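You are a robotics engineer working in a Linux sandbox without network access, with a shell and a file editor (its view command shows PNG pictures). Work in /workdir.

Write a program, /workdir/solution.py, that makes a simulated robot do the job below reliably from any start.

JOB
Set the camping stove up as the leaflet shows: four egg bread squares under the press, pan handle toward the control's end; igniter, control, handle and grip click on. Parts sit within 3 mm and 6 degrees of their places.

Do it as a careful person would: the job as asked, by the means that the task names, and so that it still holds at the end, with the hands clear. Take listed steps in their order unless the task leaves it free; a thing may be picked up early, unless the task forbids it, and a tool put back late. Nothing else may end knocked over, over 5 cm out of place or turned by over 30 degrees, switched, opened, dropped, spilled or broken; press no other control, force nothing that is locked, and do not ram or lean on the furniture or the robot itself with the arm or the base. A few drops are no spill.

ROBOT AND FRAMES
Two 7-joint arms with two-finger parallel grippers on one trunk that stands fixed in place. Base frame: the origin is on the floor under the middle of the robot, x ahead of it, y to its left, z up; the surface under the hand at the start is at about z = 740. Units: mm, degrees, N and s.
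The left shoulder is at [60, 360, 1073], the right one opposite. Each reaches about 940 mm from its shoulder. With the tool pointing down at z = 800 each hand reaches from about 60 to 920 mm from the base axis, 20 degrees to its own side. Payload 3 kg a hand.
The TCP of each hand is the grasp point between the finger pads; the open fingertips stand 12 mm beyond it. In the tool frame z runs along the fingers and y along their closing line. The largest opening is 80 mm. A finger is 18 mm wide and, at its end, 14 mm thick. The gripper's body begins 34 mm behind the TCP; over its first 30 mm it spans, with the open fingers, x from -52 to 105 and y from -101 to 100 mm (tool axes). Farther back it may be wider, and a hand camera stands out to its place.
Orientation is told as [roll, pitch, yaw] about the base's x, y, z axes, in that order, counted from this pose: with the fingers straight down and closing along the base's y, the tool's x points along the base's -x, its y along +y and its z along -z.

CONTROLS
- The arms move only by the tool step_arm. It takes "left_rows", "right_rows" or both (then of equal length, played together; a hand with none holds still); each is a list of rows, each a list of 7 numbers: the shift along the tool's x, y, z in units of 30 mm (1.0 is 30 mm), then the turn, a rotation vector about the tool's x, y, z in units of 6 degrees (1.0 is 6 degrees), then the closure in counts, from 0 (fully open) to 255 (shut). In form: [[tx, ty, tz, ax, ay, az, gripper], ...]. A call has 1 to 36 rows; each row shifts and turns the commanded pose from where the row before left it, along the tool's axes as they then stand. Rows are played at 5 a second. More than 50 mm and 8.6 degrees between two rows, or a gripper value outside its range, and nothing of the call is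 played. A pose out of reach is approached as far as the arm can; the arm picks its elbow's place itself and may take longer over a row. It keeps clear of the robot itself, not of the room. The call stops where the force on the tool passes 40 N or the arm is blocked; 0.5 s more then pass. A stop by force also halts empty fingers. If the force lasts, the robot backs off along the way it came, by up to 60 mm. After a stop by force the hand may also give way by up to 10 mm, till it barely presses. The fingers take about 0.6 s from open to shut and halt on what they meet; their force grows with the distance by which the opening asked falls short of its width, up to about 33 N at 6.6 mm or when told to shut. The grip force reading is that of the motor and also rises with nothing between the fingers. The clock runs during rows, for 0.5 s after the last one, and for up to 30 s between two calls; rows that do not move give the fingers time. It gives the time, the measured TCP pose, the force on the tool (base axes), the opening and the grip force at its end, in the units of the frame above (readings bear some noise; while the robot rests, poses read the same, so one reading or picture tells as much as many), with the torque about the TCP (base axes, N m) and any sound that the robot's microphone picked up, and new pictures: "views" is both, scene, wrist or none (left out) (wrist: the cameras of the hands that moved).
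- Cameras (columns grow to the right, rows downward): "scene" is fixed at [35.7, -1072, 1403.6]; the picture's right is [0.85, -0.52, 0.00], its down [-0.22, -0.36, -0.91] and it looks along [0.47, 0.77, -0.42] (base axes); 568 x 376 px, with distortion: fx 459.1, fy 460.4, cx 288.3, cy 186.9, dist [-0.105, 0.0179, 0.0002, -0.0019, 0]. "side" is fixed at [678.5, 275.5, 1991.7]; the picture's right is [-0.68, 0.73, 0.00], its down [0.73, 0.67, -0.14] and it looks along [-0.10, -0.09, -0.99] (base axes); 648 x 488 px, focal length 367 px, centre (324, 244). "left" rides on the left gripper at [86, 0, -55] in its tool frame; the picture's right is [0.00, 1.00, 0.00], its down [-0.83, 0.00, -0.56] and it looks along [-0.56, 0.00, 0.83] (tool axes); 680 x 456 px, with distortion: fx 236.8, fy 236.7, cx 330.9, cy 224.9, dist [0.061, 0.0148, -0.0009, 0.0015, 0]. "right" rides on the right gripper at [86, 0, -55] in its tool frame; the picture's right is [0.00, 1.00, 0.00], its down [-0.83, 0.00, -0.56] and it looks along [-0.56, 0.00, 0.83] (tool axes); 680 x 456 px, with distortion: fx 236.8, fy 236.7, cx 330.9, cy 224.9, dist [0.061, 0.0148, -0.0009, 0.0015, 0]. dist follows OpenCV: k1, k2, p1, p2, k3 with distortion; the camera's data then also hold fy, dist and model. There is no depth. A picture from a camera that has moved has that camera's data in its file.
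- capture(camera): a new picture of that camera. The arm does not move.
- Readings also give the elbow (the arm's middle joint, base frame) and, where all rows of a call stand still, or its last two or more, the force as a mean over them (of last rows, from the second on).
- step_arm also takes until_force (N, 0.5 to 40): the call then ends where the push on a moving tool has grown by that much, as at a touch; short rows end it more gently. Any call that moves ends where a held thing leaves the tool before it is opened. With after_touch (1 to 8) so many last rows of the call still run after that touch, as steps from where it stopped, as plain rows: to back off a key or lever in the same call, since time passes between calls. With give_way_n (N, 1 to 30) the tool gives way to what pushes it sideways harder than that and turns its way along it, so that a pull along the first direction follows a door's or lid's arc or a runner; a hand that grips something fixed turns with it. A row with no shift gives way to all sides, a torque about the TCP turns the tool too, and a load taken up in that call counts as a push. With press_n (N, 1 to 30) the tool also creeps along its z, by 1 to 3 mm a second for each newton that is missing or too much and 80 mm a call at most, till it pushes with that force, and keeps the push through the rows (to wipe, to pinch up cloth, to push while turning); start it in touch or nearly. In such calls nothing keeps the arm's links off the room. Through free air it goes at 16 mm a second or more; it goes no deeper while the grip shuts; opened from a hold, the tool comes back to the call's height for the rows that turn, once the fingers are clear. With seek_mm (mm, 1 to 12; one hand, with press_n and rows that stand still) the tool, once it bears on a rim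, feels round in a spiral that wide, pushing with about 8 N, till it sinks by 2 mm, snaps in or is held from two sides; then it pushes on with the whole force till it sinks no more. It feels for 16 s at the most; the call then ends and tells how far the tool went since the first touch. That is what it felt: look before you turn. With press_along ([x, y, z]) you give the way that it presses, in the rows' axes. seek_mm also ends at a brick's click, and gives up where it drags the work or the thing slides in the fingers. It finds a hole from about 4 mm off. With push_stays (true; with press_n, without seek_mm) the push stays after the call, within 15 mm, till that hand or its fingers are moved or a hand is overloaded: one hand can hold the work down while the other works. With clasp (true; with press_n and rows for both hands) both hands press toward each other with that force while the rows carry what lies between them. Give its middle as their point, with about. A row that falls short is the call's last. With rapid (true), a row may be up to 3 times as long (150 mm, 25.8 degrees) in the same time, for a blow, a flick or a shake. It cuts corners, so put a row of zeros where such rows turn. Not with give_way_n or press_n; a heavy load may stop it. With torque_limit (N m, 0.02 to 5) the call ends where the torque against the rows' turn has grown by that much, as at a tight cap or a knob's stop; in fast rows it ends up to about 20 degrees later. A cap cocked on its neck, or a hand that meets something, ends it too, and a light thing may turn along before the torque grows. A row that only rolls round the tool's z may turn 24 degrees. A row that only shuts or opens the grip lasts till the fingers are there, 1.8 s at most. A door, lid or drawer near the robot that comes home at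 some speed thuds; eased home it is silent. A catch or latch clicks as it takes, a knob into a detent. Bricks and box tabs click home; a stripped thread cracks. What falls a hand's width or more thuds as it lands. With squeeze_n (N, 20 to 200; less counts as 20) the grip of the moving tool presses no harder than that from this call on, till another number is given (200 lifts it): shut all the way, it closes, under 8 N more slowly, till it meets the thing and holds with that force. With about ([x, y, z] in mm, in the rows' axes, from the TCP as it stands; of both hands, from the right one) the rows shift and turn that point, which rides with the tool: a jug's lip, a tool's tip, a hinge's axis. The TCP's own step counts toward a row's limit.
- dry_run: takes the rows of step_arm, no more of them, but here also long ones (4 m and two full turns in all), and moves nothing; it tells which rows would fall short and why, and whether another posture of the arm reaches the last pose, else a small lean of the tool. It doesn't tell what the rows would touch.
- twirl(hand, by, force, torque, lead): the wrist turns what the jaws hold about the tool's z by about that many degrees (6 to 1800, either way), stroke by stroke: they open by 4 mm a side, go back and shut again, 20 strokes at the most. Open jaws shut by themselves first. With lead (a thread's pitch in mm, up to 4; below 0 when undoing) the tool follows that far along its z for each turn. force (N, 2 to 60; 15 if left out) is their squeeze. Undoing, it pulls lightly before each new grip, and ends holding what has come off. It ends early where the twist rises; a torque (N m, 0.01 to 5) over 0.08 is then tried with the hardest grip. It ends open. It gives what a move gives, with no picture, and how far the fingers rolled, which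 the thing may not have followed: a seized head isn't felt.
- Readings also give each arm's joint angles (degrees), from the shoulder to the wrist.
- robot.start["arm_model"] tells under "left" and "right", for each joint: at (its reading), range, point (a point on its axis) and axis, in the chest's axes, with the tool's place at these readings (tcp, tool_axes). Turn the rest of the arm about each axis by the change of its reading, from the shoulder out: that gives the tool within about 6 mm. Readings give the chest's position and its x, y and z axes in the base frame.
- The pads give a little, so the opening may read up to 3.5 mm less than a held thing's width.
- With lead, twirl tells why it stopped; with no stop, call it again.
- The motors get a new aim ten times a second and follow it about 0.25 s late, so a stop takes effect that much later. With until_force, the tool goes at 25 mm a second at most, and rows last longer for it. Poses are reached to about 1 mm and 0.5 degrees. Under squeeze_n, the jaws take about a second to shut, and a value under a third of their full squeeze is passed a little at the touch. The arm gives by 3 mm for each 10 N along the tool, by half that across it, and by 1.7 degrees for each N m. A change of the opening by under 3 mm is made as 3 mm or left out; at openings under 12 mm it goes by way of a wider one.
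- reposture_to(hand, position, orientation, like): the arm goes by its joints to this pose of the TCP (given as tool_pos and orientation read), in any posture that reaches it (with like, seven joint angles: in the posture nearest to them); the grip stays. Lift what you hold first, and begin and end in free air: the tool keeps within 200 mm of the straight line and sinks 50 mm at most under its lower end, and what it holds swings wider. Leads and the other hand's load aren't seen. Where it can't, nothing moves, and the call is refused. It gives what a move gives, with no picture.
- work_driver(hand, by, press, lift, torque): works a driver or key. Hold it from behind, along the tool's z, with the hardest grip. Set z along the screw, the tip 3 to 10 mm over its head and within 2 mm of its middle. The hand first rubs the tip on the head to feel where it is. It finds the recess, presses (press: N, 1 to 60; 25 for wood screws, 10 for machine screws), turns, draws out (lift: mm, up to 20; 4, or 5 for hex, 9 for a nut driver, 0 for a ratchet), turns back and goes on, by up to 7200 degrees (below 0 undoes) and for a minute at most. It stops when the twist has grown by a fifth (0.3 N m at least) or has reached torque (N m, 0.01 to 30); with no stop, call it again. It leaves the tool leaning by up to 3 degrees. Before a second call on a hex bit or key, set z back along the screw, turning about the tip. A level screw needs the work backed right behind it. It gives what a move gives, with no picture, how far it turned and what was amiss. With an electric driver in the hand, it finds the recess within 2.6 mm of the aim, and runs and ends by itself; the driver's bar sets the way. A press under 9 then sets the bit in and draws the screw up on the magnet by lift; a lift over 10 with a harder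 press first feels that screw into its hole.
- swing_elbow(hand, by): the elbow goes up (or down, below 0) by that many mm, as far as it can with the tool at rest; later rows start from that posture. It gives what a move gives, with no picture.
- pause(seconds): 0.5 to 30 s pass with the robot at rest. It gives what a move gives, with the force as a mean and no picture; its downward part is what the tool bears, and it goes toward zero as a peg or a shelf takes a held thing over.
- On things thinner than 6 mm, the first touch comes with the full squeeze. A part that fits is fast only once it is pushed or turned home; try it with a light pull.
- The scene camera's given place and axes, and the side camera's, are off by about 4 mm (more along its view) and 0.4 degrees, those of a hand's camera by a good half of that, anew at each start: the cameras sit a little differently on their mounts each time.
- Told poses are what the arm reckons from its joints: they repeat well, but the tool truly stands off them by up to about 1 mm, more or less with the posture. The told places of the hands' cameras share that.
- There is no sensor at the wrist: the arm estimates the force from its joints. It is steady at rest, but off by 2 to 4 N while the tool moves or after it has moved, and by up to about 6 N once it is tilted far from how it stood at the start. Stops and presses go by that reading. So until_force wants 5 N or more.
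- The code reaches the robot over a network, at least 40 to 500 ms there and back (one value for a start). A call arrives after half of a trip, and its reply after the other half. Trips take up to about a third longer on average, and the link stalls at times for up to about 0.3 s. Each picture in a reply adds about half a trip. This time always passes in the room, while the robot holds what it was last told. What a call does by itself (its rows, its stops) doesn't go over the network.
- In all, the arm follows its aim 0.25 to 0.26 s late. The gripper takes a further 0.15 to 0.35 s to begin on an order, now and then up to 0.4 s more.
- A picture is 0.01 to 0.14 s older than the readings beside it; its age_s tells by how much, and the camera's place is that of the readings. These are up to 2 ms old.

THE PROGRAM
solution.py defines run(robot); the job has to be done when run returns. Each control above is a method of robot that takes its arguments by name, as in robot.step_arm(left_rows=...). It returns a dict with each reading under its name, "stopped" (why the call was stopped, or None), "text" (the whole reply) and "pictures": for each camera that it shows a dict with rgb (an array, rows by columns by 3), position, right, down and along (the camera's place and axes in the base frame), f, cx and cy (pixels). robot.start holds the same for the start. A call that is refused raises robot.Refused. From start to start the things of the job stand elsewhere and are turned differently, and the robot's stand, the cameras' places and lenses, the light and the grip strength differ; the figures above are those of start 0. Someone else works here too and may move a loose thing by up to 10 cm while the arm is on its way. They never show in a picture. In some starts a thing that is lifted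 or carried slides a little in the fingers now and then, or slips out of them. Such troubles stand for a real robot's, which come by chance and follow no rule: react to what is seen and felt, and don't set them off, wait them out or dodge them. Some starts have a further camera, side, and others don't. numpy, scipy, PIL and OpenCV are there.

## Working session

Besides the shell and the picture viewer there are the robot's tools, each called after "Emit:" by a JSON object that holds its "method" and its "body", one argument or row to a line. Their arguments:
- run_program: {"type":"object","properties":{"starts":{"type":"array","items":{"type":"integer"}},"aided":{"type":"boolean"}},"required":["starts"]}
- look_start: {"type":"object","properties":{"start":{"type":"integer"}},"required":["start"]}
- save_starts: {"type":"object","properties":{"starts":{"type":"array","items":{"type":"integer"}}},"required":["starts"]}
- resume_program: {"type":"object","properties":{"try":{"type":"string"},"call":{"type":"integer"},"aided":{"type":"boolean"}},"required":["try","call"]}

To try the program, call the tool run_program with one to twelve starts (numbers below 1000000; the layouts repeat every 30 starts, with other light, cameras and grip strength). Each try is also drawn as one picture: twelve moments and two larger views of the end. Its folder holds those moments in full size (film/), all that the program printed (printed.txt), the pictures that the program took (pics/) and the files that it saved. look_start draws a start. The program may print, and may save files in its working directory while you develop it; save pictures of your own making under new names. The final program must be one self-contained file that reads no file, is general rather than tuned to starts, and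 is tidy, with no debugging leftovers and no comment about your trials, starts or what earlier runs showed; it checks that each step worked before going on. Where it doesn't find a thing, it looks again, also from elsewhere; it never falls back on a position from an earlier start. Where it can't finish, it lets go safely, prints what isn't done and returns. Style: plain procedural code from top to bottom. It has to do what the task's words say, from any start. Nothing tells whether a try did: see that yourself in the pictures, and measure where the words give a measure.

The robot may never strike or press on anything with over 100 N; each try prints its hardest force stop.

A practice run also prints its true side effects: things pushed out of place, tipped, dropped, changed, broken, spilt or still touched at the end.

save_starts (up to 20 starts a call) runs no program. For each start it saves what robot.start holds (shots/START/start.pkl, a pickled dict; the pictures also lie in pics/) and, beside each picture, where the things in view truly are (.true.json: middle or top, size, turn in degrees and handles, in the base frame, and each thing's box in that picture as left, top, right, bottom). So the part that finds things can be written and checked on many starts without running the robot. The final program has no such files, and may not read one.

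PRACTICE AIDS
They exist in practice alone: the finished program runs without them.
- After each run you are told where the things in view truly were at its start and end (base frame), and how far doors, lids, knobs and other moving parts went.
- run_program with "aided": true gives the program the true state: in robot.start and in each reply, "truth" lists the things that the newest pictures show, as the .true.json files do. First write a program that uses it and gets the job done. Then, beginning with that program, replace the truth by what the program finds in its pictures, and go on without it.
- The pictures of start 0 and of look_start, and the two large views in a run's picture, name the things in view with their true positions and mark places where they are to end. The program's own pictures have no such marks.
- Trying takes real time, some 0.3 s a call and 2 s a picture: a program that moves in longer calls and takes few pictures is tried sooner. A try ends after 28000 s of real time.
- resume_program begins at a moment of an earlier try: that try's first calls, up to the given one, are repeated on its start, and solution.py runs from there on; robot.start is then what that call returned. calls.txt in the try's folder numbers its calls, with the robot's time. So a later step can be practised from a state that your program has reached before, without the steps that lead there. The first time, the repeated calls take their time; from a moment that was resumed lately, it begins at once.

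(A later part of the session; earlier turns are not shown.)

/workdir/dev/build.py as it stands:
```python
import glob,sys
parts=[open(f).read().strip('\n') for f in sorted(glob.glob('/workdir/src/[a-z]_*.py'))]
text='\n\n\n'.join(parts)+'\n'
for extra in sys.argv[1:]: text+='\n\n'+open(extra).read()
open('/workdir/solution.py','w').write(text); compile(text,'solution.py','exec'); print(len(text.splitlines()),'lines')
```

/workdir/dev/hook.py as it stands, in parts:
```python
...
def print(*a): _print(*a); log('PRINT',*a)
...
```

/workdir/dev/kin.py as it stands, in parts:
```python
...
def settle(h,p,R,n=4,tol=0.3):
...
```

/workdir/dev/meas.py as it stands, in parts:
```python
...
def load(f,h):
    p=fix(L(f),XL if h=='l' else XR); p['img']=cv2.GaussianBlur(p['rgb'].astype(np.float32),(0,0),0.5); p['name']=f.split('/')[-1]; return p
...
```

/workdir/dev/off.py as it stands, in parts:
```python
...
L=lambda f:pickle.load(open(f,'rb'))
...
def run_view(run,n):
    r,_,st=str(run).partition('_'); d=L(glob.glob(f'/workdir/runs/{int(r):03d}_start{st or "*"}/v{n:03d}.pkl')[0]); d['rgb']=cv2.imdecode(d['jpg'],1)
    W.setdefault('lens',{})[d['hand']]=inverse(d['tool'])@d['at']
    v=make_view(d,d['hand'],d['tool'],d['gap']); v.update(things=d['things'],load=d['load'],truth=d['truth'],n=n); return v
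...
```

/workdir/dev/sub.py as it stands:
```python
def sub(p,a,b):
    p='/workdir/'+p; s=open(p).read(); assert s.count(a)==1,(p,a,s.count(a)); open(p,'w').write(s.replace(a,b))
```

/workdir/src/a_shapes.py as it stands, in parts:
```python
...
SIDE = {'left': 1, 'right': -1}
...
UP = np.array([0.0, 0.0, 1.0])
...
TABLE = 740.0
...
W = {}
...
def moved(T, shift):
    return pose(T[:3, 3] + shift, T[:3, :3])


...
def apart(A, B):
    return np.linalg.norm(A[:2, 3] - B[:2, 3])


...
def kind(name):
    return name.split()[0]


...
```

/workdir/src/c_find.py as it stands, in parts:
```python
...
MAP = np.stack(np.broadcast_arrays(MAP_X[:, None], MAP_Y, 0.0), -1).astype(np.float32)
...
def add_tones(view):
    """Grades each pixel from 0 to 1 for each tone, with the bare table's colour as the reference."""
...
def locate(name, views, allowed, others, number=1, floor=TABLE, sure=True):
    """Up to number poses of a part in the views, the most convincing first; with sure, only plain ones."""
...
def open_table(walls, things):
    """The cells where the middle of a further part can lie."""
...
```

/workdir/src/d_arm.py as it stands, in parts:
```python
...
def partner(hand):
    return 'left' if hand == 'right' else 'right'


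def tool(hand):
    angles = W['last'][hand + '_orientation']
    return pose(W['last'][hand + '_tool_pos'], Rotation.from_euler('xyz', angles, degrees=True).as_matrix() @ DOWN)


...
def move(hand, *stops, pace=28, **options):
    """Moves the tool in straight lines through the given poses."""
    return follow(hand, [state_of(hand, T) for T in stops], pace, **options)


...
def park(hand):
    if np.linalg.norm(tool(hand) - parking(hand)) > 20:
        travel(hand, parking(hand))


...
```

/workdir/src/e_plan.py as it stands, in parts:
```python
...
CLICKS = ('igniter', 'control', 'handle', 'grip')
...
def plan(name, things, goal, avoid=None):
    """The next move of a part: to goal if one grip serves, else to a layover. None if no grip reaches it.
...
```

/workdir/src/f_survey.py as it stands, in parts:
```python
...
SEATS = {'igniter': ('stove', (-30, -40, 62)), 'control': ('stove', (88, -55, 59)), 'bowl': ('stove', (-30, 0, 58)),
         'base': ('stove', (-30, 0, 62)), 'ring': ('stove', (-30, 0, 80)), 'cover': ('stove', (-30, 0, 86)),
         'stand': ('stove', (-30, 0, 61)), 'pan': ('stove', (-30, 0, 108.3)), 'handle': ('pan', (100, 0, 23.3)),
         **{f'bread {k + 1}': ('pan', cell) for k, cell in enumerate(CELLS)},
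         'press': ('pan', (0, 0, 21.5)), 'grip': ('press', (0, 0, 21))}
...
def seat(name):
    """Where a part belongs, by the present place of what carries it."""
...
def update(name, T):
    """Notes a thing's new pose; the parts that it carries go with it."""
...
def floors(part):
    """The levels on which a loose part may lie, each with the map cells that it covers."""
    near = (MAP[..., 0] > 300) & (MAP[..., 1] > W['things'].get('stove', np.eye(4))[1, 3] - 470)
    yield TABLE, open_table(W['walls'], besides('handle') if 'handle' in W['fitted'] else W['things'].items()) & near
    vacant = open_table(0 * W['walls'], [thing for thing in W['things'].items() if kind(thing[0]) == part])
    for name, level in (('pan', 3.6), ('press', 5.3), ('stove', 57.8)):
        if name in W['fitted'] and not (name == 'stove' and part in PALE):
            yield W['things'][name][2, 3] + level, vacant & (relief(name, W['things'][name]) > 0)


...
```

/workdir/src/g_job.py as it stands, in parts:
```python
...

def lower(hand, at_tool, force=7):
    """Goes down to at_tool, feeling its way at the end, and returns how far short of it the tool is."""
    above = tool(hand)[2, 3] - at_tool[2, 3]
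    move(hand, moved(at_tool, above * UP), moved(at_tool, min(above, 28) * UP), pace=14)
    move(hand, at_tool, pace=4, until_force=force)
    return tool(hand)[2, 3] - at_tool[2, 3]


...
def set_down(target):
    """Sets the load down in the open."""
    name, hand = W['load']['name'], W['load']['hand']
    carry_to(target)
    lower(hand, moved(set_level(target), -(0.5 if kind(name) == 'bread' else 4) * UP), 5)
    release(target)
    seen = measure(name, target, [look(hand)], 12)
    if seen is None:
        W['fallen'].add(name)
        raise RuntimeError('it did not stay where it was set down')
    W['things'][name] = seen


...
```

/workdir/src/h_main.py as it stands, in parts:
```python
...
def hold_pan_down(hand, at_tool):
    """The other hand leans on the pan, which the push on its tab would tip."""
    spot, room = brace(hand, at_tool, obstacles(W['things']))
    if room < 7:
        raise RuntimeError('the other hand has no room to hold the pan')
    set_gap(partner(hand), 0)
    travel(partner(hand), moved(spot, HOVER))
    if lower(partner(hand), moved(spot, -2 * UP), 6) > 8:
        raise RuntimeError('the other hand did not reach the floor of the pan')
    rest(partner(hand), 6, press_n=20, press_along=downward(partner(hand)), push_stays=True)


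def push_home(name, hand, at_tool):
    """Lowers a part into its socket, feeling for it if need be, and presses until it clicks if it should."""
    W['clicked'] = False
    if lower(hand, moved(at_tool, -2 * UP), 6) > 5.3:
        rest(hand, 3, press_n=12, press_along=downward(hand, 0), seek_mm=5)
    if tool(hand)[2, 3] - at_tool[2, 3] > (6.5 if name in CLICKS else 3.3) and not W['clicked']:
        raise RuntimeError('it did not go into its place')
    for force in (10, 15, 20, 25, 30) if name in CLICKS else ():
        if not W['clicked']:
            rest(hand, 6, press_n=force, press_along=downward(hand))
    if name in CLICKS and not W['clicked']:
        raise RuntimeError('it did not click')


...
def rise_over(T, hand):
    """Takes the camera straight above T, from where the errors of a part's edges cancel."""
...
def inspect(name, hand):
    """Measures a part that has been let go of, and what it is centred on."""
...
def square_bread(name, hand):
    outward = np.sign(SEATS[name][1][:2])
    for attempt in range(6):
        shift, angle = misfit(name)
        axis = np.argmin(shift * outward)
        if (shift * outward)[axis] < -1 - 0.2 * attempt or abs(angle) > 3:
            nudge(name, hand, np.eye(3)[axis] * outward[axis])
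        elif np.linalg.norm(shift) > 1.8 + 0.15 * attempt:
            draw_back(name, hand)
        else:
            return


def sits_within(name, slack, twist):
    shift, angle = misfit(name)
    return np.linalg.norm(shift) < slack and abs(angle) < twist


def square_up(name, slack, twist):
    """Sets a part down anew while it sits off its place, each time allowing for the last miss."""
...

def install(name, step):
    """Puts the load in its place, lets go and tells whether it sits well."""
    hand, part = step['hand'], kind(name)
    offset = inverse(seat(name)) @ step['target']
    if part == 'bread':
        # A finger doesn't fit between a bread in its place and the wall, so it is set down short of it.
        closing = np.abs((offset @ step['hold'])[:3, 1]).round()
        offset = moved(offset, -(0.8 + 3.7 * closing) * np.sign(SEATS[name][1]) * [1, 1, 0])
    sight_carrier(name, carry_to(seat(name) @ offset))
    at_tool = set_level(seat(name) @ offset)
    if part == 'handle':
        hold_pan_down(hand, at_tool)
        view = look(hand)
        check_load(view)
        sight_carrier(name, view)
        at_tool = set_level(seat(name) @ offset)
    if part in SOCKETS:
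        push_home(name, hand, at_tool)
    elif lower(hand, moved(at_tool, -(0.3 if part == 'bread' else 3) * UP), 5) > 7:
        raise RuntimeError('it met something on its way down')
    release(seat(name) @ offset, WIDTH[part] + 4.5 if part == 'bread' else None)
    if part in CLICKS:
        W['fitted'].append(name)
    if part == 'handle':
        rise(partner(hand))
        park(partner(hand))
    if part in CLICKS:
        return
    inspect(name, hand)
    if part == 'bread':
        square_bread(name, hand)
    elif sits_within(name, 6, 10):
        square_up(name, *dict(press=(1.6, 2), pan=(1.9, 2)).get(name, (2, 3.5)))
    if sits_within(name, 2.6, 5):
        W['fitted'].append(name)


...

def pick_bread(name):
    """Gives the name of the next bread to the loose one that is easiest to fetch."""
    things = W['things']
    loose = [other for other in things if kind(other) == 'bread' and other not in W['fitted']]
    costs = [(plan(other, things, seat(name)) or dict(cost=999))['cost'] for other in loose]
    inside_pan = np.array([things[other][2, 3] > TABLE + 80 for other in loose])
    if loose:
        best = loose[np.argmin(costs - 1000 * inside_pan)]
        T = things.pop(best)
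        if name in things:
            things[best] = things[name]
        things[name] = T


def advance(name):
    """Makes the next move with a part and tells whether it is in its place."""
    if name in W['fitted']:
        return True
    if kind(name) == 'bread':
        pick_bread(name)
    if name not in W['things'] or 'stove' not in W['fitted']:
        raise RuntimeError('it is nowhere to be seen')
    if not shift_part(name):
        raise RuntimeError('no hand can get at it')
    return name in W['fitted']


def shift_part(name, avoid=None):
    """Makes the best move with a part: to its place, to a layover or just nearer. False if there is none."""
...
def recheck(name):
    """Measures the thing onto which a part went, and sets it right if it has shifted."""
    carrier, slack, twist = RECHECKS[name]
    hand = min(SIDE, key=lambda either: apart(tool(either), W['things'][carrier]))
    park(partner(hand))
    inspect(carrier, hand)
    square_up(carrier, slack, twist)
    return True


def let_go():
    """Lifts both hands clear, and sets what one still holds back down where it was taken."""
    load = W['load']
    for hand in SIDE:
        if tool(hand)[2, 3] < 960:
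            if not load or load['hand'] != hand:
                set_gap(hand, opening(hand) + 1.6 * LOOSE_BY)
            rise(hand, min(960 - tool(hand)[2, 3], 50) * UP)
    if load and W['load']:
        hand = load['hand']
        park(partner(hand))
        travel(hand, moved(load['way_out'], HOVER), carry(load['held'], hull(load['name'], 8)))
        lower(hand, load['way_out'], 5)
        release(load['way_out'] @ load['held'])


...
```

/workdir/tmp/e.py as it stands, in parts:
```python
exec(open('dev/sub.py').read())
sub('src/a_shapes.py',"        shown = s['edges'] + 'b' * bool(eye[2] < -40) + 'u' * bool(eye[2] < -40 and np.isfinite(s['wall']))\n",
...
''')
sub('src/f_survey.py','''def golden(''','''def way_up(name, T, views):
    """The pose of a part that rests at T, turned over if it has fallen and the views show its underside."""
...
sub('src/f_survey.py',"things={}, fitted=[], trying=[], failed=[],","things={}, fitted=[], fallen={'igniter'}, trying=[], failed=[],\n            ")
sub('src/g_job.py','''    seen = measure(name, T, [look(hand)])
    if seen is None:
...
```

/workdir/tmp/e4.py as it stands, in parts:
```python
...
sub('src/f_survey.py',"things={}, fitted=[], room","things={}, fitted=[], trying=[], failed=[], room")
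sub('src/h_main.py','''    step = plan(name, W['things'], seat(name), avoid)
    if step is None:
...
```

```bash
cd /workdir; python3 - <<'E'
exec(open('dev/sub.py').read())
sub('src/g_job.py','''def lower(hand, at_tool, force=7):
    """Goes down to at_tool, feeling its way at the end, and returns how far short of it the tool is."""
    above = tool(hand)[2, 3] - at_tool[2, 3]
    move(hand, moved(at_tool, above * UP), moved(at_tool, min(above, 28) * UP), pace=14)
    move(hand, at_tool, pace=4, until_force=force)
    return tool(hand)[2, 3] - at_tool[2, 3]
''','''def lower(hand, at_tool, force=7, slack=2.0):
    """Goes down to at_tool, feeling its way at the end, and returns how far short of it the tool is.

    The arm only estimates the force, so a touch more than slack short counts once a further push ends there too.
    """
    short = tool(hand)[2, 3] - at_tool[2, 3]
    move(hand, moved(at_tool, short * UP), moved(at_tool, min(short, 28) * UP), pace=14)
    for _ in range(4):
        move(hand, at_tool, pace=4, until_force=force)
        before, short = short, tool(hand)[2, 3] - at_tool[2, 3]
        if short < slack or short > before - 1.5:
            break
    return short
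''')
sub('src/g_job.py',"-(0.5 if kind(name) == 'bread' else 4) * UP), 5)","-(0.5 if kind(name) == 'bread' else 4) * UP), 5, 6)")
sub('src/h_main.py',"moved(spot, -2 * UP), 6) > 8","moved(spot, -2 * UP), 6, 8) > 8")
sub('src/h_main.py',"moved(at_tool, -2 * UP), 6) > 5.3","moved(at_tool, -2 * UP), 6, 5.3) > 5.3")
sub('src/h_main.py',"else 3) * UP), 5) > 7","else 3) * UP), 5, 5) > 7")
sub('src/h_main.py',"lower(hand, load['way_out'], 5)","lower(hand, load['way_out'], 5, 6)")
sub('src/h_main.py','''def install(name, step):
    """Puts the load in its place, lets go and tells whether it sits well."""
''','''def settle(name, hand):
    """Measures a part that rests loose near its place and sets it right. If it then sits well, it counts as fitted."""
    inspect(name, hand)
    if kind(name) == 'bread':
        square_bread(name, hand)
    elif sits_within(name, 6, 10):
        square_up(name, *dict(press=(1.6, 2), pan=(1.9, 2)).get(name, (2, 3.5)))
    if sits_within(name, 2.6, 5):
        W['fitted'].append(name)


def install(name, step):
    """Puts the load in its place, lets go and checks how it sits."""
''')
sub('src/h_main.py','''    if part in CLICKS:
        return
    inspect(name, hand)
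    if part == 'bread':
        square_bread(name, hand)
    elif sits_within(name, 6, 10):
        square_up(name, *dict(press=(1.6, 2), pan=(1.9, 2)).get(name, (2, 3.5)))
    if sits_within(name, 2.6, 5):
        W['fitted'].append(name)
''','''    if part not in CLICKS:
        settle(name, hand)
''')
sub('src/h_main.py','''        if (shift * outward)[axis] < -1 - 0.2 * attempt or abs(angle) > 3:
''','''        if np.abs(shift).max() < 8 and ((shift * outward)[axis] < -1 - 0.2 * attempt or abs(angle) > 3):
''')
sub('src/h_main.py','''def pick_bread(name):''','''def in_pan(name):
    return kind(name) == 'bread' and W['things'][name][2, 3] > TABLE + 80


def turn_to(name):
    """Takes the nearer hand's camera over a thing and returns that hand."""
    hand = min(SIDE, key=lambda either: apart(tool(either), W['things'][name]))
    park(partner(hand))
    rise_over(W['things'][name], hand)
    return hand


def pick_bread(name):''')
sub('src/h_main.py','''    costs = [(plan(other, things, seat(name)) or dict(cost=999))['cost'] for other in loose]
    inside_pan = np.array([things[other][2, 3] > TABLE + 80 for other in loose])
    if loose:
        best = loose[np.argmin(costs - 1000 * inside_pan)]
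''','''    costs = [(plan(other, things, seat(name)) or dict(cost=999))['cost'] - 1000 * in_pan(other) for other in loose]
    if loose:
        best = loose[np.argmin(costs)]
''')
sub('src/h_main.py','''    if not shift_part(name):
        raise RuntimeError('no hand can get at it')
    return name''','''    if (in_pan(name) and sits_within(name, 8, 15)) or not shift_part(name):
        if not in_pan(name):
            raise RuntimeError('no hand can get at it')
        settle(name, turn_to(name))
    return name''')
sub('src/h_main.py','''    hand = min(SIDE, key=lambda either: apart(tool(either), W['things'][carrier]))
    park(partner(hand))
    inspect(carrier, hand)
''','''    inspect(carrier, turn_to(carrier))
''')
sub('src/f_survey.py','''    vacant = open_table(''','''    if W['fitted'] and part == next(name for name in SEATS if name not in W['fitted']):
        yield seat(part)[2, 3], np.linalg.norm(MAP[..., :2] - seat(part)[:2, 3], axis=-1) < 12
    vacant = open_table(''')
E
python3 dev/build.py; awk 'length>120{print FILENAME": "FNR": "length}' src/*.py; grep -n -B7 -A3 'passe\|40 N' runs/041_start40/log.txt | cut -c1-230 | head -30; sed -n 1,60p dev/off.py | cut -c1-200
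```

```text
2021 lines
272- 880.7   fit handle v [74] s=0.53 d [ 4.8  3.6 -0.4] [ 0.1 -0.3  0.1] | err [4.5 3. ] z -0.3 yaw -0.2 truetilt 0
273- 888.6 REPOSTURE right 50 50 j3 24.3 24.2 moved 0.3 y -305.0 [633. -21. 938.] 
274- 888.6   load handle prior | err [-0.2 -1.2] z 0.2 yaw -0.5 truetilt 0 gap 22.7
275- 888.6   fit handle v [75] s=0.52 d [-0.1  0.9  0.2] [1.1 0.1 0.4] | err [-0.  -0.4] z 0.4 yaw -0.1 truetilt 0
276- 888.6   fit handle v [75] s=0.49 d [-0.   3.5 -0. ] [ 0.9 -0.2  0.3] | err [0.1 2.2] z 0.2 yaw -0.1 truetilt 0
277- 888.6   fit pan v [75] s=0.60 d [-0.3 -1.1  0. ] [ 0.   0.  -0.3] | err [-0.   0.5] z 0.3 yaw -0.6 truetilt 0
278- 890.9     l 1  [399.7, 370.0, 1149.7] F [-0.2, -1.3, 1.0] gap 0.0 33.2 el18  
279: 903.0     l 8 {'until_force': 6} [595.6, 118.0, 866.0] F [2.7, 0.0, 1.6] gap 10.1 0.0 el8  stopped in row 8 (left hand): the force on the tool passed its limit at 40 N (the readings are from after the 
280- 905.1     l 6 {'press_n': 20, 'push_stays': True} [595.3, 118.0, 865.9] F [0.0, 0.5, 20.2] gap 0.0 0.9 el8  
281- 905.1   load handle prior | err [-0.2 -0.5] z -0.4 yaw -0.5 truetilt 0 gap 22.7
282- 905.1   fit handle v [76] s=0.50 d [-0.3  1.5  0.4] [2.5 0.6 1. ] | err [0.3 1. ] z -0.0 yaw 0.5 truetilt 0
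# offline helpers: exec the src modules, load survey data
import glob,pickle,sys,time,json,warnings
warnings.simplefilter('ignore')
for f in sorted(glob.glob('/workdir/src/[a-z]_*.py')): exec(compile(open(f).read(),f,'exec'))
np.set_printoptions(suppress=True,precision=2,linewidth=170)
W['fallen']={'igniter'}; W['failed']=[]
L=lambda f:pickle.load(open(f,'rb'))
NAMES={'camping stove':'stove','drip bowl':'bowl','burner base':'base','flame ring':'ring','flame cover':'cover','pot stand':'stand','griddle pan':'pan','egg bread square':'bread','bread press':'press
def true_pose(t):
    n=NAMES[t['name']]; off={'stove':(0,7,0),'pan':(16.5,0,0),'handle':(51.5,0,0)}.get(n,(0,0,0)); p=np.array(t['centre'],float)-spin(t['yaw'])@off; p[2]=t['foot_top_z'][0]
    return n,flat(*p,t['yaw'])
def truth_of(s):
    things={}
    for f in glob.glob(f'/workdir/shots/{s}/pics/*.true.json'):
        for t in json.load(open(f))['things']: things[(t['name'],tuple(t['centre']))]=t
    return [true_pose(t) for t in things.values() if t['name'] in NAMES]
def tool_of(r,h): return pose(r[h+'_tool_pos'],Rotation.from_euler('xyz',r[h+'_orientation'],degrees=True).as_matrix()@DOWN)
def cal_start(s):
    d=L(f'/workdir/shots/{s}/start.pkl'); W['lens']={}
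    for h in SIDE: calibrate(h,d['pictures'][h],tool_of(d,h),d[h+'_finger_gap'])
    return d
def old_view(f,h=None):
    p=L(f); h=p.get('hand',h); at=pose(p['position'],np.c_[p['right'],p['down'],p['along']])
    if 'tool' in p: T=pose(*p['tool'])
    else: T=at@inverse(pose(LENS,np.c_[[0,1,0],[-.82646,0,-.563],[-.563,0,.82646]]))
    v=make_view(p,h,T,p.get('gap',80)); v['name']=f.split('/')[-1][:-4]; return v
def overlay(name,T,view,size=300,others=()):
    P=visible_edges(name,T,view,others)[0]
    u=project(view,carry(T,hull(name))); u=np.clip(u,0,[680,456]); lo=u.min(0);hi=u.max(0); c=(lo+hi)/2; k=size/(max(hi-lo)*1.2+10)
    im=cv2.warpAffine((255*(view['rgb'][:,:,::-1]/255)**.7).astype(np.uint8),np.array([[k,0,size/2-k*c[0]],[0,k,size/2-k*c[1]]]),(size,size),flags=cv2.INTER_CUBIC)
    for q in project(view,P): cv2.circle(im,tuple(int(a) for a in (k*(q-c)+size/2)*16),14,(0,0,255) if kind(name)!='grip' else (0,255,0),-1,cv2.LINE_AA,4)
    return np.ascontiguousarray(im[::-1,::-1])
def sheet(T,out='/workdir/tmp/a.png',cols=5):
    T=list(T)
    while len(T)%cols: T.append(T[0]*0)
    cv2.imwrite(out,np.vstack([np.hstack(T[i:i+cols]) for i in range(0,len(T),cols)]))
def loopfit(name,groups):
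    """groups: [(T,views,span)], prints corrected (half size, z) of each edge loop"""
    keys=[(k,e) for k,s in enumerate(SHAPES[name]) for e in s['edges'] if e!='s']; nk=len(keys); x=np.zeros(2*nk+6*len(groups))
    def geo(k,e):
        s=SHAPES[name][k]; return {'t':(s['z1'],0),'b':(s['z0'],s['flare']),'i':(s['z1'],s['wall']),'u':(s['z0'],s['wall'])}[e]
    for reach in (3,2,1.5,1.5,1.5):
        pri=np.r_[np.full(2*nk,1/2**2),np.concatenate([1/np.maximum(np.array(g[2],float),1e-3)**2 for g in groups])]; H=np.diag(pri); b=-pri*x; cnt=np.zeros(nk)
        for gi,(T,views,span) in enumerate(groups):
            o=2*nk+6*gi
            for v in views:
                for n,(k,e) in enumerate(keys):
                    P,Tn=loop(SHAPES[name][k],*geo(k,e),1.5); N=np.cross(Tn,UP); eye=v['at'][:3,3]
                    ok=in_sight(v,carry(T,P))&~hidden(carry(T,P),eye,[(name,T)])
                    if ok.sum()<3: continue
                    P,Tn,N=P[ok],Tn[ok],N[ok]
                    def f(x): 
                        D=nudges(x[None,o:o+6],pose(T[:3,3])); u,nn=trace(v,(carry(T,P+x[2*n]*N+x[2*n+1]*UP),Tn@T[:3,:3].T),D); return u[0],nn[0]
                    u,nn=f(x); m,fo=nearest_edges(v,u,nn,reach); J=np.zeros((len(x),len(u)))
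                    for j in [2*n,2*n+1,*range(o,o+6)]: J[j]=((f(x+1e-3*np.eye(len(x))[j])[0]-u)*nn).sum(1)/1e-3
                    w=fo/(1+(m/(.4*reach))**2); H+=(J*w)@J.T; b+=(J*w)@m; cnt[n]+=w.sum()/len(groups)
        x+=np.linalg.solve(H,b)
    for n,(k,e) in enumerate(keys[:8]):
        z,ins=geo(k,e); print(f'   {name} solid {k} {e}: b={SHAPES[name][k]["b"]-ins+x[2*n]:.2f} z={z+x[2*n+1]:.2f} (d {x[2*n]:+.2f} {x[2*n+1]:+.2f}) n={cnt[n]:.0f}')
def run_view(run,n):
```

```bash
cd /workdir; grep -h -B1 "push_stays" runs/04[0-3]*/log.txt | grep -v '^--' | sed -E "s/stopped in row ([0-9]+) \([a-z ]+\): the force on the tool (\w+).*/STOP\1 \2/; s/ el[0-9]+//; s/\{[^}]*\}//" | paste - - | cut -c8-175; sed -n 60,70p dev/off.py | cut -c1-260
```

```text
    l 9  [590.4, 29.1, 866.0] F [2.5, -0.4, 0.3] gap 0.0 26.4  STOP9 changed	 982.0     l 6  [590.3, 29.1, 865.9] F [-0.4, -0.4, 19.9] gap 0.0 26.7  
    l 9  [625.6, 55.5, 866.8] F [-0.5, -1.0, 1.4] gap 0.0 26.1  STOP9 changed	1086.4     l 6  [625.5, 55.6, 866.7] F [-1.9, 1.0, 21.4] gap 0.0 26.7  
    l 8  [639.7, 183.9, 869.2] F [0.1, -0.7, -0.7] gap 0.0 27.0  STOP8 changed	1055.2     l 6  [639.6, 183.9, 868.9] F [-3.4, -0.8, 21.2] gap 0.0 27.3  
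    r 9  [490.1, -35.0, 869.5] F [-0.1, 0.6, -1.4] gap 0.0 25.5  STOP9 changed	1060.7     r 6  [490.1, -35.2, 869.0] F [2.1, -1.5, 20.3] gap 0.0 25.2  
    l 8  [485.0, 50.7, 869.3] F [-0.6, 3.6, 1.4] gap 0.0 25.6  	1294.4     l 6  [484.9, 50.8, 868.9] F [-1.8, 1.6, 21.3] gap 0.0 25.7  
    l 9  [640.9, 131.4, 868.6] F [-0.8, 0.0, 1.2] gap 0.0 32.4  STOP9 changed	 725.8     l 6  [640.8, 131.4, 868.1] F [-5.6, 0.4, 22.5] gap 0.0 32.6  
    l 9  [676.3, 28.4, 866.8] F [-0.7, 0.7, 3.4] gap 0.0 22.8  STOP9 changed	 563.0     l 6  [676.3, 28.3, 866.6] F [-3.6, 0.9, 21.8] gap 0.0 22.4  
    l 9  [634.6, 134.1, 867.2] F [-3.2, 1.0, 3.9] gap 0.0 26.8  	 832.8     l 6  [634.6, 134.2, 867.1] F [-3.3, 3.0, 20.7] gap 0.0 26.9  
    l 9  [594.4, 139.8, 866.2] F [-0.9, -2.7, 1.3] gap 0.0 29.4  STOP9 changed	 622.3     l 6  [594.3, 139.8, 866.1] F [-3.3, -3.2, 21.1] gap 0.0 29.0  
    l 8  [595.6, 118.0, 866.0] F [2.7, 0.0, 1.6] gap 10.1 0.0  STOP8 passed	 905.1     l 6  [595.3, 118.0, 865.9] F [0.0, 0.5, 20.2] gap 0.0 0.9  
    r 9  [495.7, -31.6, 868.6] F [0.4, -1.9, -2.8] gap 0.0 26.1  STOP9 changed	 805.6     r 6  [495.7, -31.7, 868.2] F [1.5, -5.4, 20.5] gap 0.0 25.2  
    l 8  [641.9, 133.8, 868.6] F [-2.0, 0.5, 4.8] gap 0.0 32.4  	 633.2     l 6  [642.1, 133.7, 868.2] F [-4.8, 0.2, 20.3] gap 0.0 32.7  
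    l 8  [598.0, 94.7, 869.8] F [-2.8, 1.6, 2.1] gap 0.0 24.6  STOP8 changed	 584.9     l 6  [597.9, 94.9, 869.3] F [-8.1, 1.5, 21.4] gap 0.0 24.9  
    l 8  [593.8, 138.6, 866.5] F [1.0, -2.8, 4.8] gap 0.0 29.3  	 527.8     l 6  [593.5, 138.6, 866.4] F [0.1, -3.1, 19.3] gap 0.0 29.9  
    l 8  [670.4, 126.8, 865.4] F [-0.9, -0.1, 4.5] gap 0.0 32.6  	 631.9     l 6  [670.5, 126.7, 865.3] F [-4.1, -0.3, 21.0] gap 0.0 31.8  
    l 8  [661.4, 185.1, 868.4] F [-1.5, 2.7, 0.6] gap 0.0 27.2  STOP8 changed	 773.6     l 6  [661.3, 185.1, 867.9] F [-6.5, 2.0, 21.3] gap 0.0 27.0  
    l 9  [672.1, 84.9, 869.2] F [1.2, -1.0, 3.0] gap 0.0 27.2  STOP9 changed	1195.3     l 6  [672.0, 85.0, 868.8] F [-1.7, -1.6, 20.7] gap 0.0 28.0  
    l 9  [676.1, 29.7, 866.1] F [-5.2, 0.5, 5.3] gap 0.0 23.3  	 751.5     l 6  [676.0, 29.7, 866.0] F [-6.8, -0.4, 21.5] gap 0.0 22.9  
def run_view(run,n):
    r,_,st=str(run).partition('_'); d=L(glob.glob(f'/workdir/runs/{int(r):03d}_start{st or "*"}/v{n:03d}.pkl')[0]); d['rgb']=cv2.imdecode(d['jpg'],1)
    W.setdefault('lens',{})[d['hand']]=inverse(d['tool'])@d['at']
    v=make_view(d,d['hand'],d['tool'],d['gap']); v.update(things=d['things'],load=d['load'],truth=d['truth'],n=n); return v
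def crop(view,p,half=25,size=300,gamma=.7):
    c=project(view,np.array(p,float)); k=size/(2*half*view['f']/((np.array(p)-view['at'][:3,3])@view['at'][:3,2]))
    im=cv2.warpAffine((255*(view['rgb'][:,:,::-1]/255)**gamma).astype(np.uint8),np.array([[k,0,size/2-k*c[0]],[0,k,size/2-k*c[1]]]),(size,size),flags=cv2.INTER_CUBIC)
    return np.ascontiguousarray(im[::-1,::-1])
def whole(view,things,scale=.62):
    im=(255*(view['rgb'][:,:,::-1]/255)**.7).astype(np.uint8)
    for n,T in things:
```

```bash
cd /workdir; python3 - <<'E'
exec(open('dev/sub.py').read())
sub('src/h_main.py','''    if lower(partner(hand), moved(spot, -2 * UP), 6, 8) > 8:
        raise RuntimeError('the other hand did not reach the floor of the pan')
''','''    if lower(partner(hand), moved(spot, 3 * UP), 6) > 3:
        raise RuntimeError('the other hand did not reach the floor of the pan')
    move(partner(hand), moved(spot, -1.5 * UP), pace=1.2, until_force=6)
''')
E
cat > tmp/s9.py <<'E'
exec(open('dev/off.py').read())
import re
for run in sys.argv[1:]:
    d=glob.glob(f'runs/{run[:3]}_start{run[4:]}')[0]
    for f in sorted(glob.glob(d+'/w*.pkl')):
        w=L(f); N=int(f[-7:-4])
        if len(w['fitted'])<4 or len(w['fitted'])>14: continue
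        views=[run_view(run,n) for n in range(N-6,N+1)]
        if any(v['tool'][2,3]<960 for v in views): continue
        for v in views: add_tones(v)
        last=w['fitted'][-1]; due=next(n for n in SEATS if n not in w['fitted']); out=[]
        for name,fitted in((last,w['fitted'][:-1]),(due,w['fitted'])):
            if kind(name)=='bread': continue
            W.update(w); W['fitted']=list(fitted); W['things']={n:T for n,T in w['things'].items() if n!=name}
            floor,allowed=list(floors(name))[1]
            for sure in(True,False):
                r=locate(name,views,allowed,list(W['things'].items()),1,floor,sure)
                out.append(f"{name}({'there' if name==last else 'absent'},{sure}):"+(f"{apart(r[0],seat(name)):.1f}" if r else '-'))
        print(run,N,*out)
E
timeout 550 python3 tmp/s9.py 043_36 043_39 043_42 042_18 042_38 041_18 041_40 041_33 041_31 040_12 040_16 040_6 039_15 039_14 035_10 035_12 035_13 2>&1 | tail -30 | cut -c1-200
```

```text
043_36 53 base(there,True):- base(there,False):- ring(absent,True):- ring(absent,False):-
043_39 122 pan(there,True):6.0 pan(there,False):6.0 handle(absent,True):- handle(absent,False):-
043_42 45 bowl(there,True):1.6 bowl(there,False):1.6 base(absent,True):- base(absent,False):-
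042_18 95 press(absent,True):- press(absent,False):-
042_38 86 press(absent,True):- press(absent,False):-
042_38 95 press(absent,True):- press(absent,False):-
041_18 59 pan(there,True):2.1 pan(there,False):2.1 handle(absent,True):- handle(absent,False):-
041_18 69 pan(there,True):2.4 pan(there,False):2.4 handle(absent,True):- handle(absent,False):-
041_18 80 pan(there,True):2.6 pan(there,False):2.6 handle(absent,True):- handle(absent,False):-
041_18 91 pan(there,True):2.3 pan(there,False):2.3 handle(absent,True):- handle(absent,False):-
041_18 104 pan(there,True):6.9 pan(there,False):6.9 handle(absent,True):- handle(absent,False):-
041_18 119 pan(there,True):12.7 pan(there,False):12.7 handle(absent,True):- handle(absent,False):-
040_12 67 cover(there,True):0.9 cover(there,False):0.9 stand(absent,True):- stand(absent,False):-
040_12 80 stand(there,True):1.0 stand(there,False):1.0 pan(absent,True):- pan(absent,False):-
040_12 95 handle(there,True):1.3 handle(there,False):1.3
040_12 114
040_16 80 pan(there,True):- pan(there,False):2.4 handle(absent,True):- handle(absent,False):-
040_16 89 pan(there,True):- pan(there,False):2.6 handle(absent,True):- handle(absent,False):-
040_16 98 pan(there,True):- pan(there,False):4.2 handle(absent,True):- handle(absent,False):-
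040_6 69 ring(there,True):0.9 ring(there,False):0.9 cover(absent,True):- cover(absent,False):-
039_14 59 cover(there,True):0.5 cover(there,False):0.5 stand(absent,True):- stand(absent,False):-
Traceback (most recent call last):
  File "/workdir/tmp/s9.py", line 4, in <module>
    d=glob.glob(f'runs/{run[:3]}_start{run[4:]}')[0]
      ~~~~~~~~~~~~~~~~~~~~~~~~~~~~~~~~~~~~~~~~~~~^^^
IndexError: list index out of range
```

```bash
cd /workdir; python3 dev/build.py; cp solution.py keep/solution047.py; cp -r src keep/src047
```

```text
2022 lines
```

Emit:
{"method": "run_program", "body": {
  "starts": [24,25,26,27,28,29]
}}

```text
start 24: the program ran to its end; ended at 2379 s after 1306 calls; force stops 0; side effects: camp bread3 broken; picture: runs/047_start24/film.png
truly, at the start (base frame, mm): camping stove middle [536.0, 57.0, 778.0], turned 84.0 degrees; drip bowl middle [638.0, 543.0, 747.0], turned -2.0 degrees; burner base middle [578.0, -182.0, 751.0], turned -61.0 degrees; flame ring middle [701.0, -184.0, 745.0], turned 82.0 degrees; flame cover middle [416.0, -228.0, 747.0], turned 121.0 degrees; pot stand middle [872.0, 506.0, 763.0], turned 105.0 degrees; griddle pan middle [580.0, 326.0, 756.0], turned 21.0 degrees; egg bread square middle [747.0, 184.0, 749.0], turned -99.0 degrees; egg bread square middle [716.0, 17.0, 749.0], turned -72.0 degrees; egg bread square middle [794.0, 17.0, 749.0], turned -87.0 degrees; egg bread square middle [774.0, -91.0, 749.0], turned -104.0 degrees; bread press middle [827.0, 301.0, 757.0], turned -95.0 degrees; igniter middle [511.0, -174.0, 747.0], turned -149.0 degrees; gas control middle [706.0, 92.0, 750.0], turned 82.0 degrees; griddle handle middle [639.0, -107.0, 748.0], turned 2.0 degrees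; press grip middle [728.0, -282.0, 753.0], turned -11.0 degrees
truly, at the end (base frame, mm): camping stove middle [536.0, 57.0, 778.0], turned 84.0 degrees; drip bowl middle [541.0, 26.0, 805.0], turned -23.0 degrees; burner base middle [539.0, 26.0, 813.0], turned 24.0 degrees; flame ring middle [540.0, 27.0, 825.0], turned 107.0 degrees; flame cover middle [541.0, 26.0, 833.0], turned 101.0 degrees; pot stand middle [541.0, 25.0, 824.0], turned 174.0 degrees; griddle pan middle [543.0, 42.0, 864.0], turned 84.0 degrees; egg bread square middle [500.0, -8.0, 861.0], turned -96.0 degrees; egg bread square middle [574.0, -16.0, 861.0], turned 174.0 degrees; egg bread square middle [507.0, 67.0, 861.0], turned 84.0 degrees; egg bread square middle [581.0, 59.0, 861.0], turned -6.0 degrees; bread press middle [541.0, 26.0, 887.0], turned -6.0 degrees; igniter middle [580.0, 22.0, 814.0], turned 87.0 degrees; gas control middle [606.0, 138.0, 809.0], turned 84.0 degrees; griddle handle middle [557.0, 177.0, 878.0], turned 84.0 degrees; press grip middle [541.0, 26.0, 905.0], turned 54.0 degrees
handle: it is no longer in the hand
handle: it is no longer in the hand
handle: it is no longer in the hand
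bread 1: it is not where it was put
bread 1: it is no longer in the hand
bread 2: it is no longer in the hand
bread 2: it is no longer in the hand
bread 2: it is no longer in the hand
bread 2: it is no longer in the hand
bread 3: it is no longer in the hand
bread 3: it is no longer in the hand
bread 3: it is no longer in the hand
bread 3: it is no longer in the hand
grip: it is no longer in the hand
grip: it is nowhere to be seen
The stove is set up.

start 25: the program ran to its end; ended at 1112 s after 629 calls; force stops 0; side effects: none; picture: runs/047_start25/film.png
truly, at the start (base frame, mm): camping stove middle [642.0, 48.0, 778.0], turned -88.0 degrees; drip bowl middle [567.0, 545.0, 747.0], turned -52.0 degrees; burner base middle [487.0, -224.0, 751.0], turned -130.0 degrees; flame ring middle [732.0, -201.0, 745.0], turned 94.0 degrees; flame cover middle [837.0, -289.0, 747.0], turned 91.0 degrees; pot stand middle [830.0, 472.0, 763.0], turned 5.0 degrees; griddle pan middle [607.0, 298.0, 756.0], turned -16.0 degrees; egg bread square middle [800.0, 167.0, 749.0], turned -87.0 degrees; egg bread square middle [788.0, 100.0, 749.0], turned -93.0 degrees; egg bread square middle [802.0, 19.0, 749.0], turned -87.0 degrees; egg bread square middle [787.0, -63.0, 749.0], turned -92.0 degrees; bread press middle [859.0, 293.0, 757.0], turned -90.0 degrees; igniter middle [500.0, -56.0, 747.0], turned -7.0 degrees; gas control middle [813.0, -136.0, 750.0], turned -104.0 degrees; griddle handle middle [622.0, -146.0, 748.0], turned 11.0 degrees; press grip middle [713.0, -273.0, 753.0], turned 77.0 degrees
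truly, at the end (base frame, mm): camping stove middle [642.0, 49.0, 778.0], turned -88.0 degrees; drip bowl middle [635.0, 78.0, 805.0], turned -114.0 degrees; burner base middle [635.0, 79.0, 813.0], turned -158.0 degrees; flame ring middle [634.0, 79.0, 825.0], turned 51.0 degrees; flame cover middle [634.0, 79.0, 833.0], turned -42.0 degrees; pot stand middle [635.0, 79.0, 824.0], turned 92.0 degrees; griddle pan middle [634.0, 62.0, 864.0], turned -88.0 degrees; egg bread square middle [596.0, 40.0, 861.0], turned 2.0 degrees; egg bread square middle [596.0, 114.0, 861.0], turned -88.0 degrees; egg bread square middle [672.0, 42.0, 861.0], turned 92.0 degrees; egg bread square middle [669.0, 116.0, 861.0], turned -88.0 degrees; bread press middle [633.0, 78.0, 887.0], turned 92.0 degrees; igniter middle [594.0, 77.0, 814.0], turned -9.0 degrees; gas control middle [583.0, -41.0, 809.0], turned -88.0 degrees; griddle handle middle [639.0, -73.0, 878.0], turned -88.0 degrees; press grip middle [633.0, 78.0, 905.0], turned 108.0 degrees
ring: it is no longer in the hand
press: it is no longer in the hand
The stove is set up.

start 26: the program ran to its end; ended at 1204 s after 705 calls; force stops 0; side effects: none; picture: runs/047_start26/film.png
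truly, at the start (base frame, mm): camping stove middle [650.0, 48.0, 778.0], turned -94.0 degrees; drip bowl middle [482.0, 566.0, 747.0], turned 143.0 degrees; burner base middle [439.0, -144.0, 751.0], turned -16.0 degrees; flame ring middle [821.0, -263.0, 745.0], turned -65.0 degrees; flame cover middle [616.0, -176.0, 747.0], turned 0.0 degrees; pot stand middle [865.0, 492.0, 763.0], turned -95.0 degrees; griddle pan middle [630.0, 292.0, 756.0], turned -3.0 degrees; egg bread square middle [804.0, 175.0, 749.0], turned -79.0 degrees; egg bread square middle [472.0, 59.0, 749.0], turned -158.0 degrees; egg bread square middle [800.0, 68.0, 749.0], turned -97.0 degrees; egg bread square middle [805.0, -74.0, 749.0], turned -107.0 degrees; bread press middle [865.0, 311.0, 757.0], turned -99.0 degrees; igniter middle [512.0, -65.0, 747.0], turned -128.0 degrees; gas control middle [702.0, -191.0, 750.0], turned -88.0 degrees; griddle handle middle [681.0, -110.0, 748.0], turned -4.0 degrees; press grip middle [793.0, -184.0, 753.0], turned -5.0 degrees
truly, at the end (base frame, mm): camping stove middle [652.0, 48.0, 778.0], turned -94.0 degrees; drip bowl middle [647.0, 79.0, 805.0], turned 73.0 degrees; burner base middle [648.0, 78.0, 813.0], turned 10.0 degrees; flame ring middle [647.0, 78.0, 825.0], turned -159.0 degrees; flame cover middle [647.0, 78.0, 833.0], turned -96.0 degrees; pot stand middle [648.0, 80.0, 824.0], turned -3.0 degrees; griddle pan middle [646.0, 60.0, 864.0], turned -93.0 degrees; egg bread square middle [612.0, 117.0, 861.0], turned -94.0 degrees; egg bread square middle [688.0, 111.0, 861.0], turned -4.0 degrees; egg bread square middle [607.0, 42.0, 861.0], turned 176.0 degrees; egg bread square middle [682.0, 37.0, 861.0], turned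 -4.0 degrees; bread press middle [647.0, 78.0, 887.0], turned -4.0 degrees; igniter middle [607.0, 81.0, 814.0], turned 49.0 degrees; gas control middle [584.0, -35.0, 809.0], turned -94.0 degrees; griddle handle middle [638.0, -75.0, 878.0], turned -93.0 degrees; press grip middle [647.0, 78.0, 905.0], turned -39.0 degrees
bread 1: it is no longer in the hand
bread 2: it is no longer in the hand
The stove is set up.

start 27: the program ran to its end; ended at 949 s after 513 calls; force stops 0; side effects: none; picture: runs/047_start27/film.png
truly, at the start (base frame, mm): camping stove middle [642.0, -39.0, 778.0], turned -90.0 degrees; drip bowl middle [432.0, 379.0, 747.0], turned -2.0 degrees; burner base middle [712.0, -379.0, 751.0], turned 102.0 degrees; flame ring middle [516.0, -315.0, 745.0], turned 103.0 degrees; flame cover middle [815.0, -368.0, 747.0], turned 155.0 degrees; pot stand middle [859.0, 415.0, 763.0], turned 86.0 degrees; griddle pan middle [641.0, 206.0, 756.0], turned -7.0 degrees; egg bread square middle [789.0, 123.0, 749.0], turned -88.0 degrees; egg bread square middle [463.0, -16.0, 749.0], turned 58.0 degrees; egg bread square middle [571.0, -223.0, 749.0], turned 134.0 degrees; egg bread square middle [790.0, -168.0, 749.0], turned -77.0 degrees; bread press middle [930.0, 221.0, 757.0], turned 57.0 degrees; igniter middle [778.0, -70.0, 747.0], turned 25.0 degrees; gas control middle [662.0, -258.0, 750.0], turned -78.0 degrees; griddle handle middle [435.0, -148.0, 748.0], turned 150.0 degrees; press grip middle [726.0, -255.0, 753.0], turned -117.0 degrees
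truly, at the end (base frame, mm): camping stove middle [641.0, -40.0, 778.0], turned -89.0 degrees; drip bowl middle [633.0, -10.0, 805.0], turned -92.0 degrees; burner base middle [633.0, -10.0, 813.0], turned 73.0 degrees; flame ring middle [633.0, -9.0, 825.0], turned 118.0 degrees; flame cover middle [633.0, -10.0, 833.0], turned 126.0 degrees; pot stand middle [632.0, -10.0, 824.0], turned -178.0 degrees; griddle pan middle [633.0, -29.0, 864.0], turned -89.0 degrees; egg bread square middle [596.0, 26.0, 861.0], turned -179.0 degrees; egg bread square middle [597.0, -48.0, 861.0], turned 1.0 degrees; egg bread square middle [673.0, -46.0, 861.0], turned 1.0 degrees; egg bread square middle [670.0, 27.0, 861.0], turned -89.0 degrees; bread press middle [634.0, -12.0, 887.0], turned -89.0 degrees; igniter middle [593.0, -10.0, 814.0], turned -134.0 degrees; gas control middle [580.0, -129.0, 809.0], turned -90.0 degrees; griddle handle middle [635.0, -164.0, 878.0], turned -89.0 degrees; press grip middle [634.0, -12.0, 905.0], turned 124.0 degrees
The stove is set up.

start 28: the program ran to its end; ended at 1021 s after 508 calls; force stops 0; side effects: none; picture: runs/047_start28/film.png
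truly, at the start (base frame, mm): camping stove middle [593.0, 57.0, 778.0], turned -90.0 degrees; drip bowl middle [620.0, 501.0, 747.0], turned -129.0 degrees; burner base middle [525.0, -161.0, 751.0], turned -47.0 degrees; flame ring middle [638.0, -187.0, 745.0], turned 30.0 degrees; flame cover middle [754.0, -189.0, 747.0], turned -92.0 degrees; pot stand middle [871.0, 520.0, 763.0], turned 107.0 degrees; griddle pan middle [623.0, 286.0, 756.0], turned 3.0 degrees; egg bread square middle [767.0, 167.0, 749.0], turned -93.0 degrees; egg bread square middle [763.0, 91.0, 749.0], turned -93.0 degrees; egg bread square middle [729.0, -267.0, 749.0], turned -14.0 degrees; egg bread square middle [778.0, -60.0, 749.0], turned -99.0 degrees; bread press middle [875.0, 294.0, 757.0], turned -91.0 degrees; igniter middle [744.0, 3.0, 747.0], turned -105.0 degrees; gas control middle [847.0, -282.0, 750.0], turned 47.0 degrees; griddle handle middle [650.0, -110.0, 748.0], turned 166.0 degrees; press grip middle [788.0, -124.0, 753.0], turned -79.0 degrees
truly, at the end (base frame, mm): camping stove middle [593.0, 57.0, 778.0], turned -90.0 degrees; drip bowl middle [586.0, 87.0, 805.0], turned -115.0 degrees; burner base middle [586.0, 88.0, 813.0], turned -47.0 degrees; flame ring middle [587.0, 88.0, 825.0], turned 14.0 degrees; flame cover middle [587.0, 88.0, 833.0], turned -92.0 degrees; pot stand middle [587.0, 88.0, 824.0], turned -179.0 degrees; griddle pan middle [587.0, 70.0, 864.0], turned -89.0 degrees; egg bread square middle [623.0, 125.0, 861.0], turned 90.0 degrees; egg bread square middle [549.0, 50.0, 861.0], turned 0.0 degrees; egg bread square middle [548.0, 125.0, 861.0], turned -89.0 degrees; egg bread square middle [624.0, 50.0, 861.0],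 turned -180.0 degrees; bread press middle [586.0, 86.0, 887.0], turned 90.0 degrees; igniter middle [546.0, 87.0, 814.0], turned -65.0 degrees; gas control middle [531.0, -31.0, 809.0], turned -89.0 degrees; griddle handle middle [589.0, -65.0, 878.0], turned -89.0 degrees; press grip middle [586.0, 86.0, 905.0], turned 72.0 degrees
igniter: it is no longer where it was
The stove is set up.

start 29: the program ran to its end; ended at 954 s after 547 calls; force stops 0; side effects: none; picture: runs/047_start29/film.png
truly, at the start (base frame, mm): camping stove middle [541.0, 61.0, 778.0], turned 2.0 degrees; drip bowl middle [569.0, 488.0, 747.0], turned -88.0 degrees; burner base middle [419.0, -103.0, 751.0], turned -49.0 degrees; flame ring middle [570.0, -95.0, 745.0], turned -111.0 degrees; flame cover middle [761.0, -152.0, 747.0], turned 172.0 degrees; pot stand middle [817.0, 581.0, 763.0], turned -107.0 degrees; griddle pan middle [568.0, 283.0, 756.0], turned 12.0 degrees; egg bread square middle [776.0, 229.0, 749.0], turned -97.0 degrees; egg bread square middle [795.0, 157.0, 749.0], turned -95.0 degrees; egg bread square middle [796.0, 53.0, 749.0], turned 32.0 degrees; egg bread square middle [813.0, -223.0, 749.0], turned -179.0 degrees; bread press middle [824.0, 371.0, 757.0], turned -87.0 degrees; igniter middle [696.0, 90.0, 747.0], turned 174.0 degrees; gas control middle [727.0, -1.0, 750.0], turned -100.0 degrees; griddle handle middle [544.0, -179.0, 748.0], turned 176.0 degrees; press grip middle [915.0, -226.0, 753.0], turned -166.0 degrees
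truly, at the end (base frame, mm): camping stove middle [541.0, 61.0, 778.0], turned 2.0 degrees; drip bowl middle [510.0, 52.0, 805.0], turned -130.0 degrees; burner base middle [512.0, 53.0, 813.0], turned 73.0 degrees; flame ring middle [512.0, 52.0, 825.0], turned -79.0 degrees; flame cover middle [512.0, 53.0, 833.0], turned -140.0 degrees; pot stand middle [511.0, 53.0, 824.0], turned 3.0 degrees; griddle pan middle [527.0, 53.0, 864.0], turned 2.0 degrees; egg bread square middle [472.0, 88.0, 861.0], turned -88.0 degrees; egg bread square middle [550.0, 16.0, 861.0], turned -88.0 degrees; egg bread square middle [547.0, 91.0, 861.0], turned -178.0 degrees; egg bread square middle [475.0, 13.0, 861.0], turned -88.0 degrees; bread press middle [512.0, 52.0, 887.0], turned 2.0 degrees; igniter middle [513.0, 12.0, 814.0], turned -68.0 degrees; gas control middle [631.0, 3.0, 809.0], turned 2.0 degrees; griddle handle middle [662.0, 57.0, 878.0], turned 1.0 degrees; press grip middle [512.0, 52.0, 905.0], turned -60.0 degrees
igniter: it is no longer where it was
The stove is set up.
```

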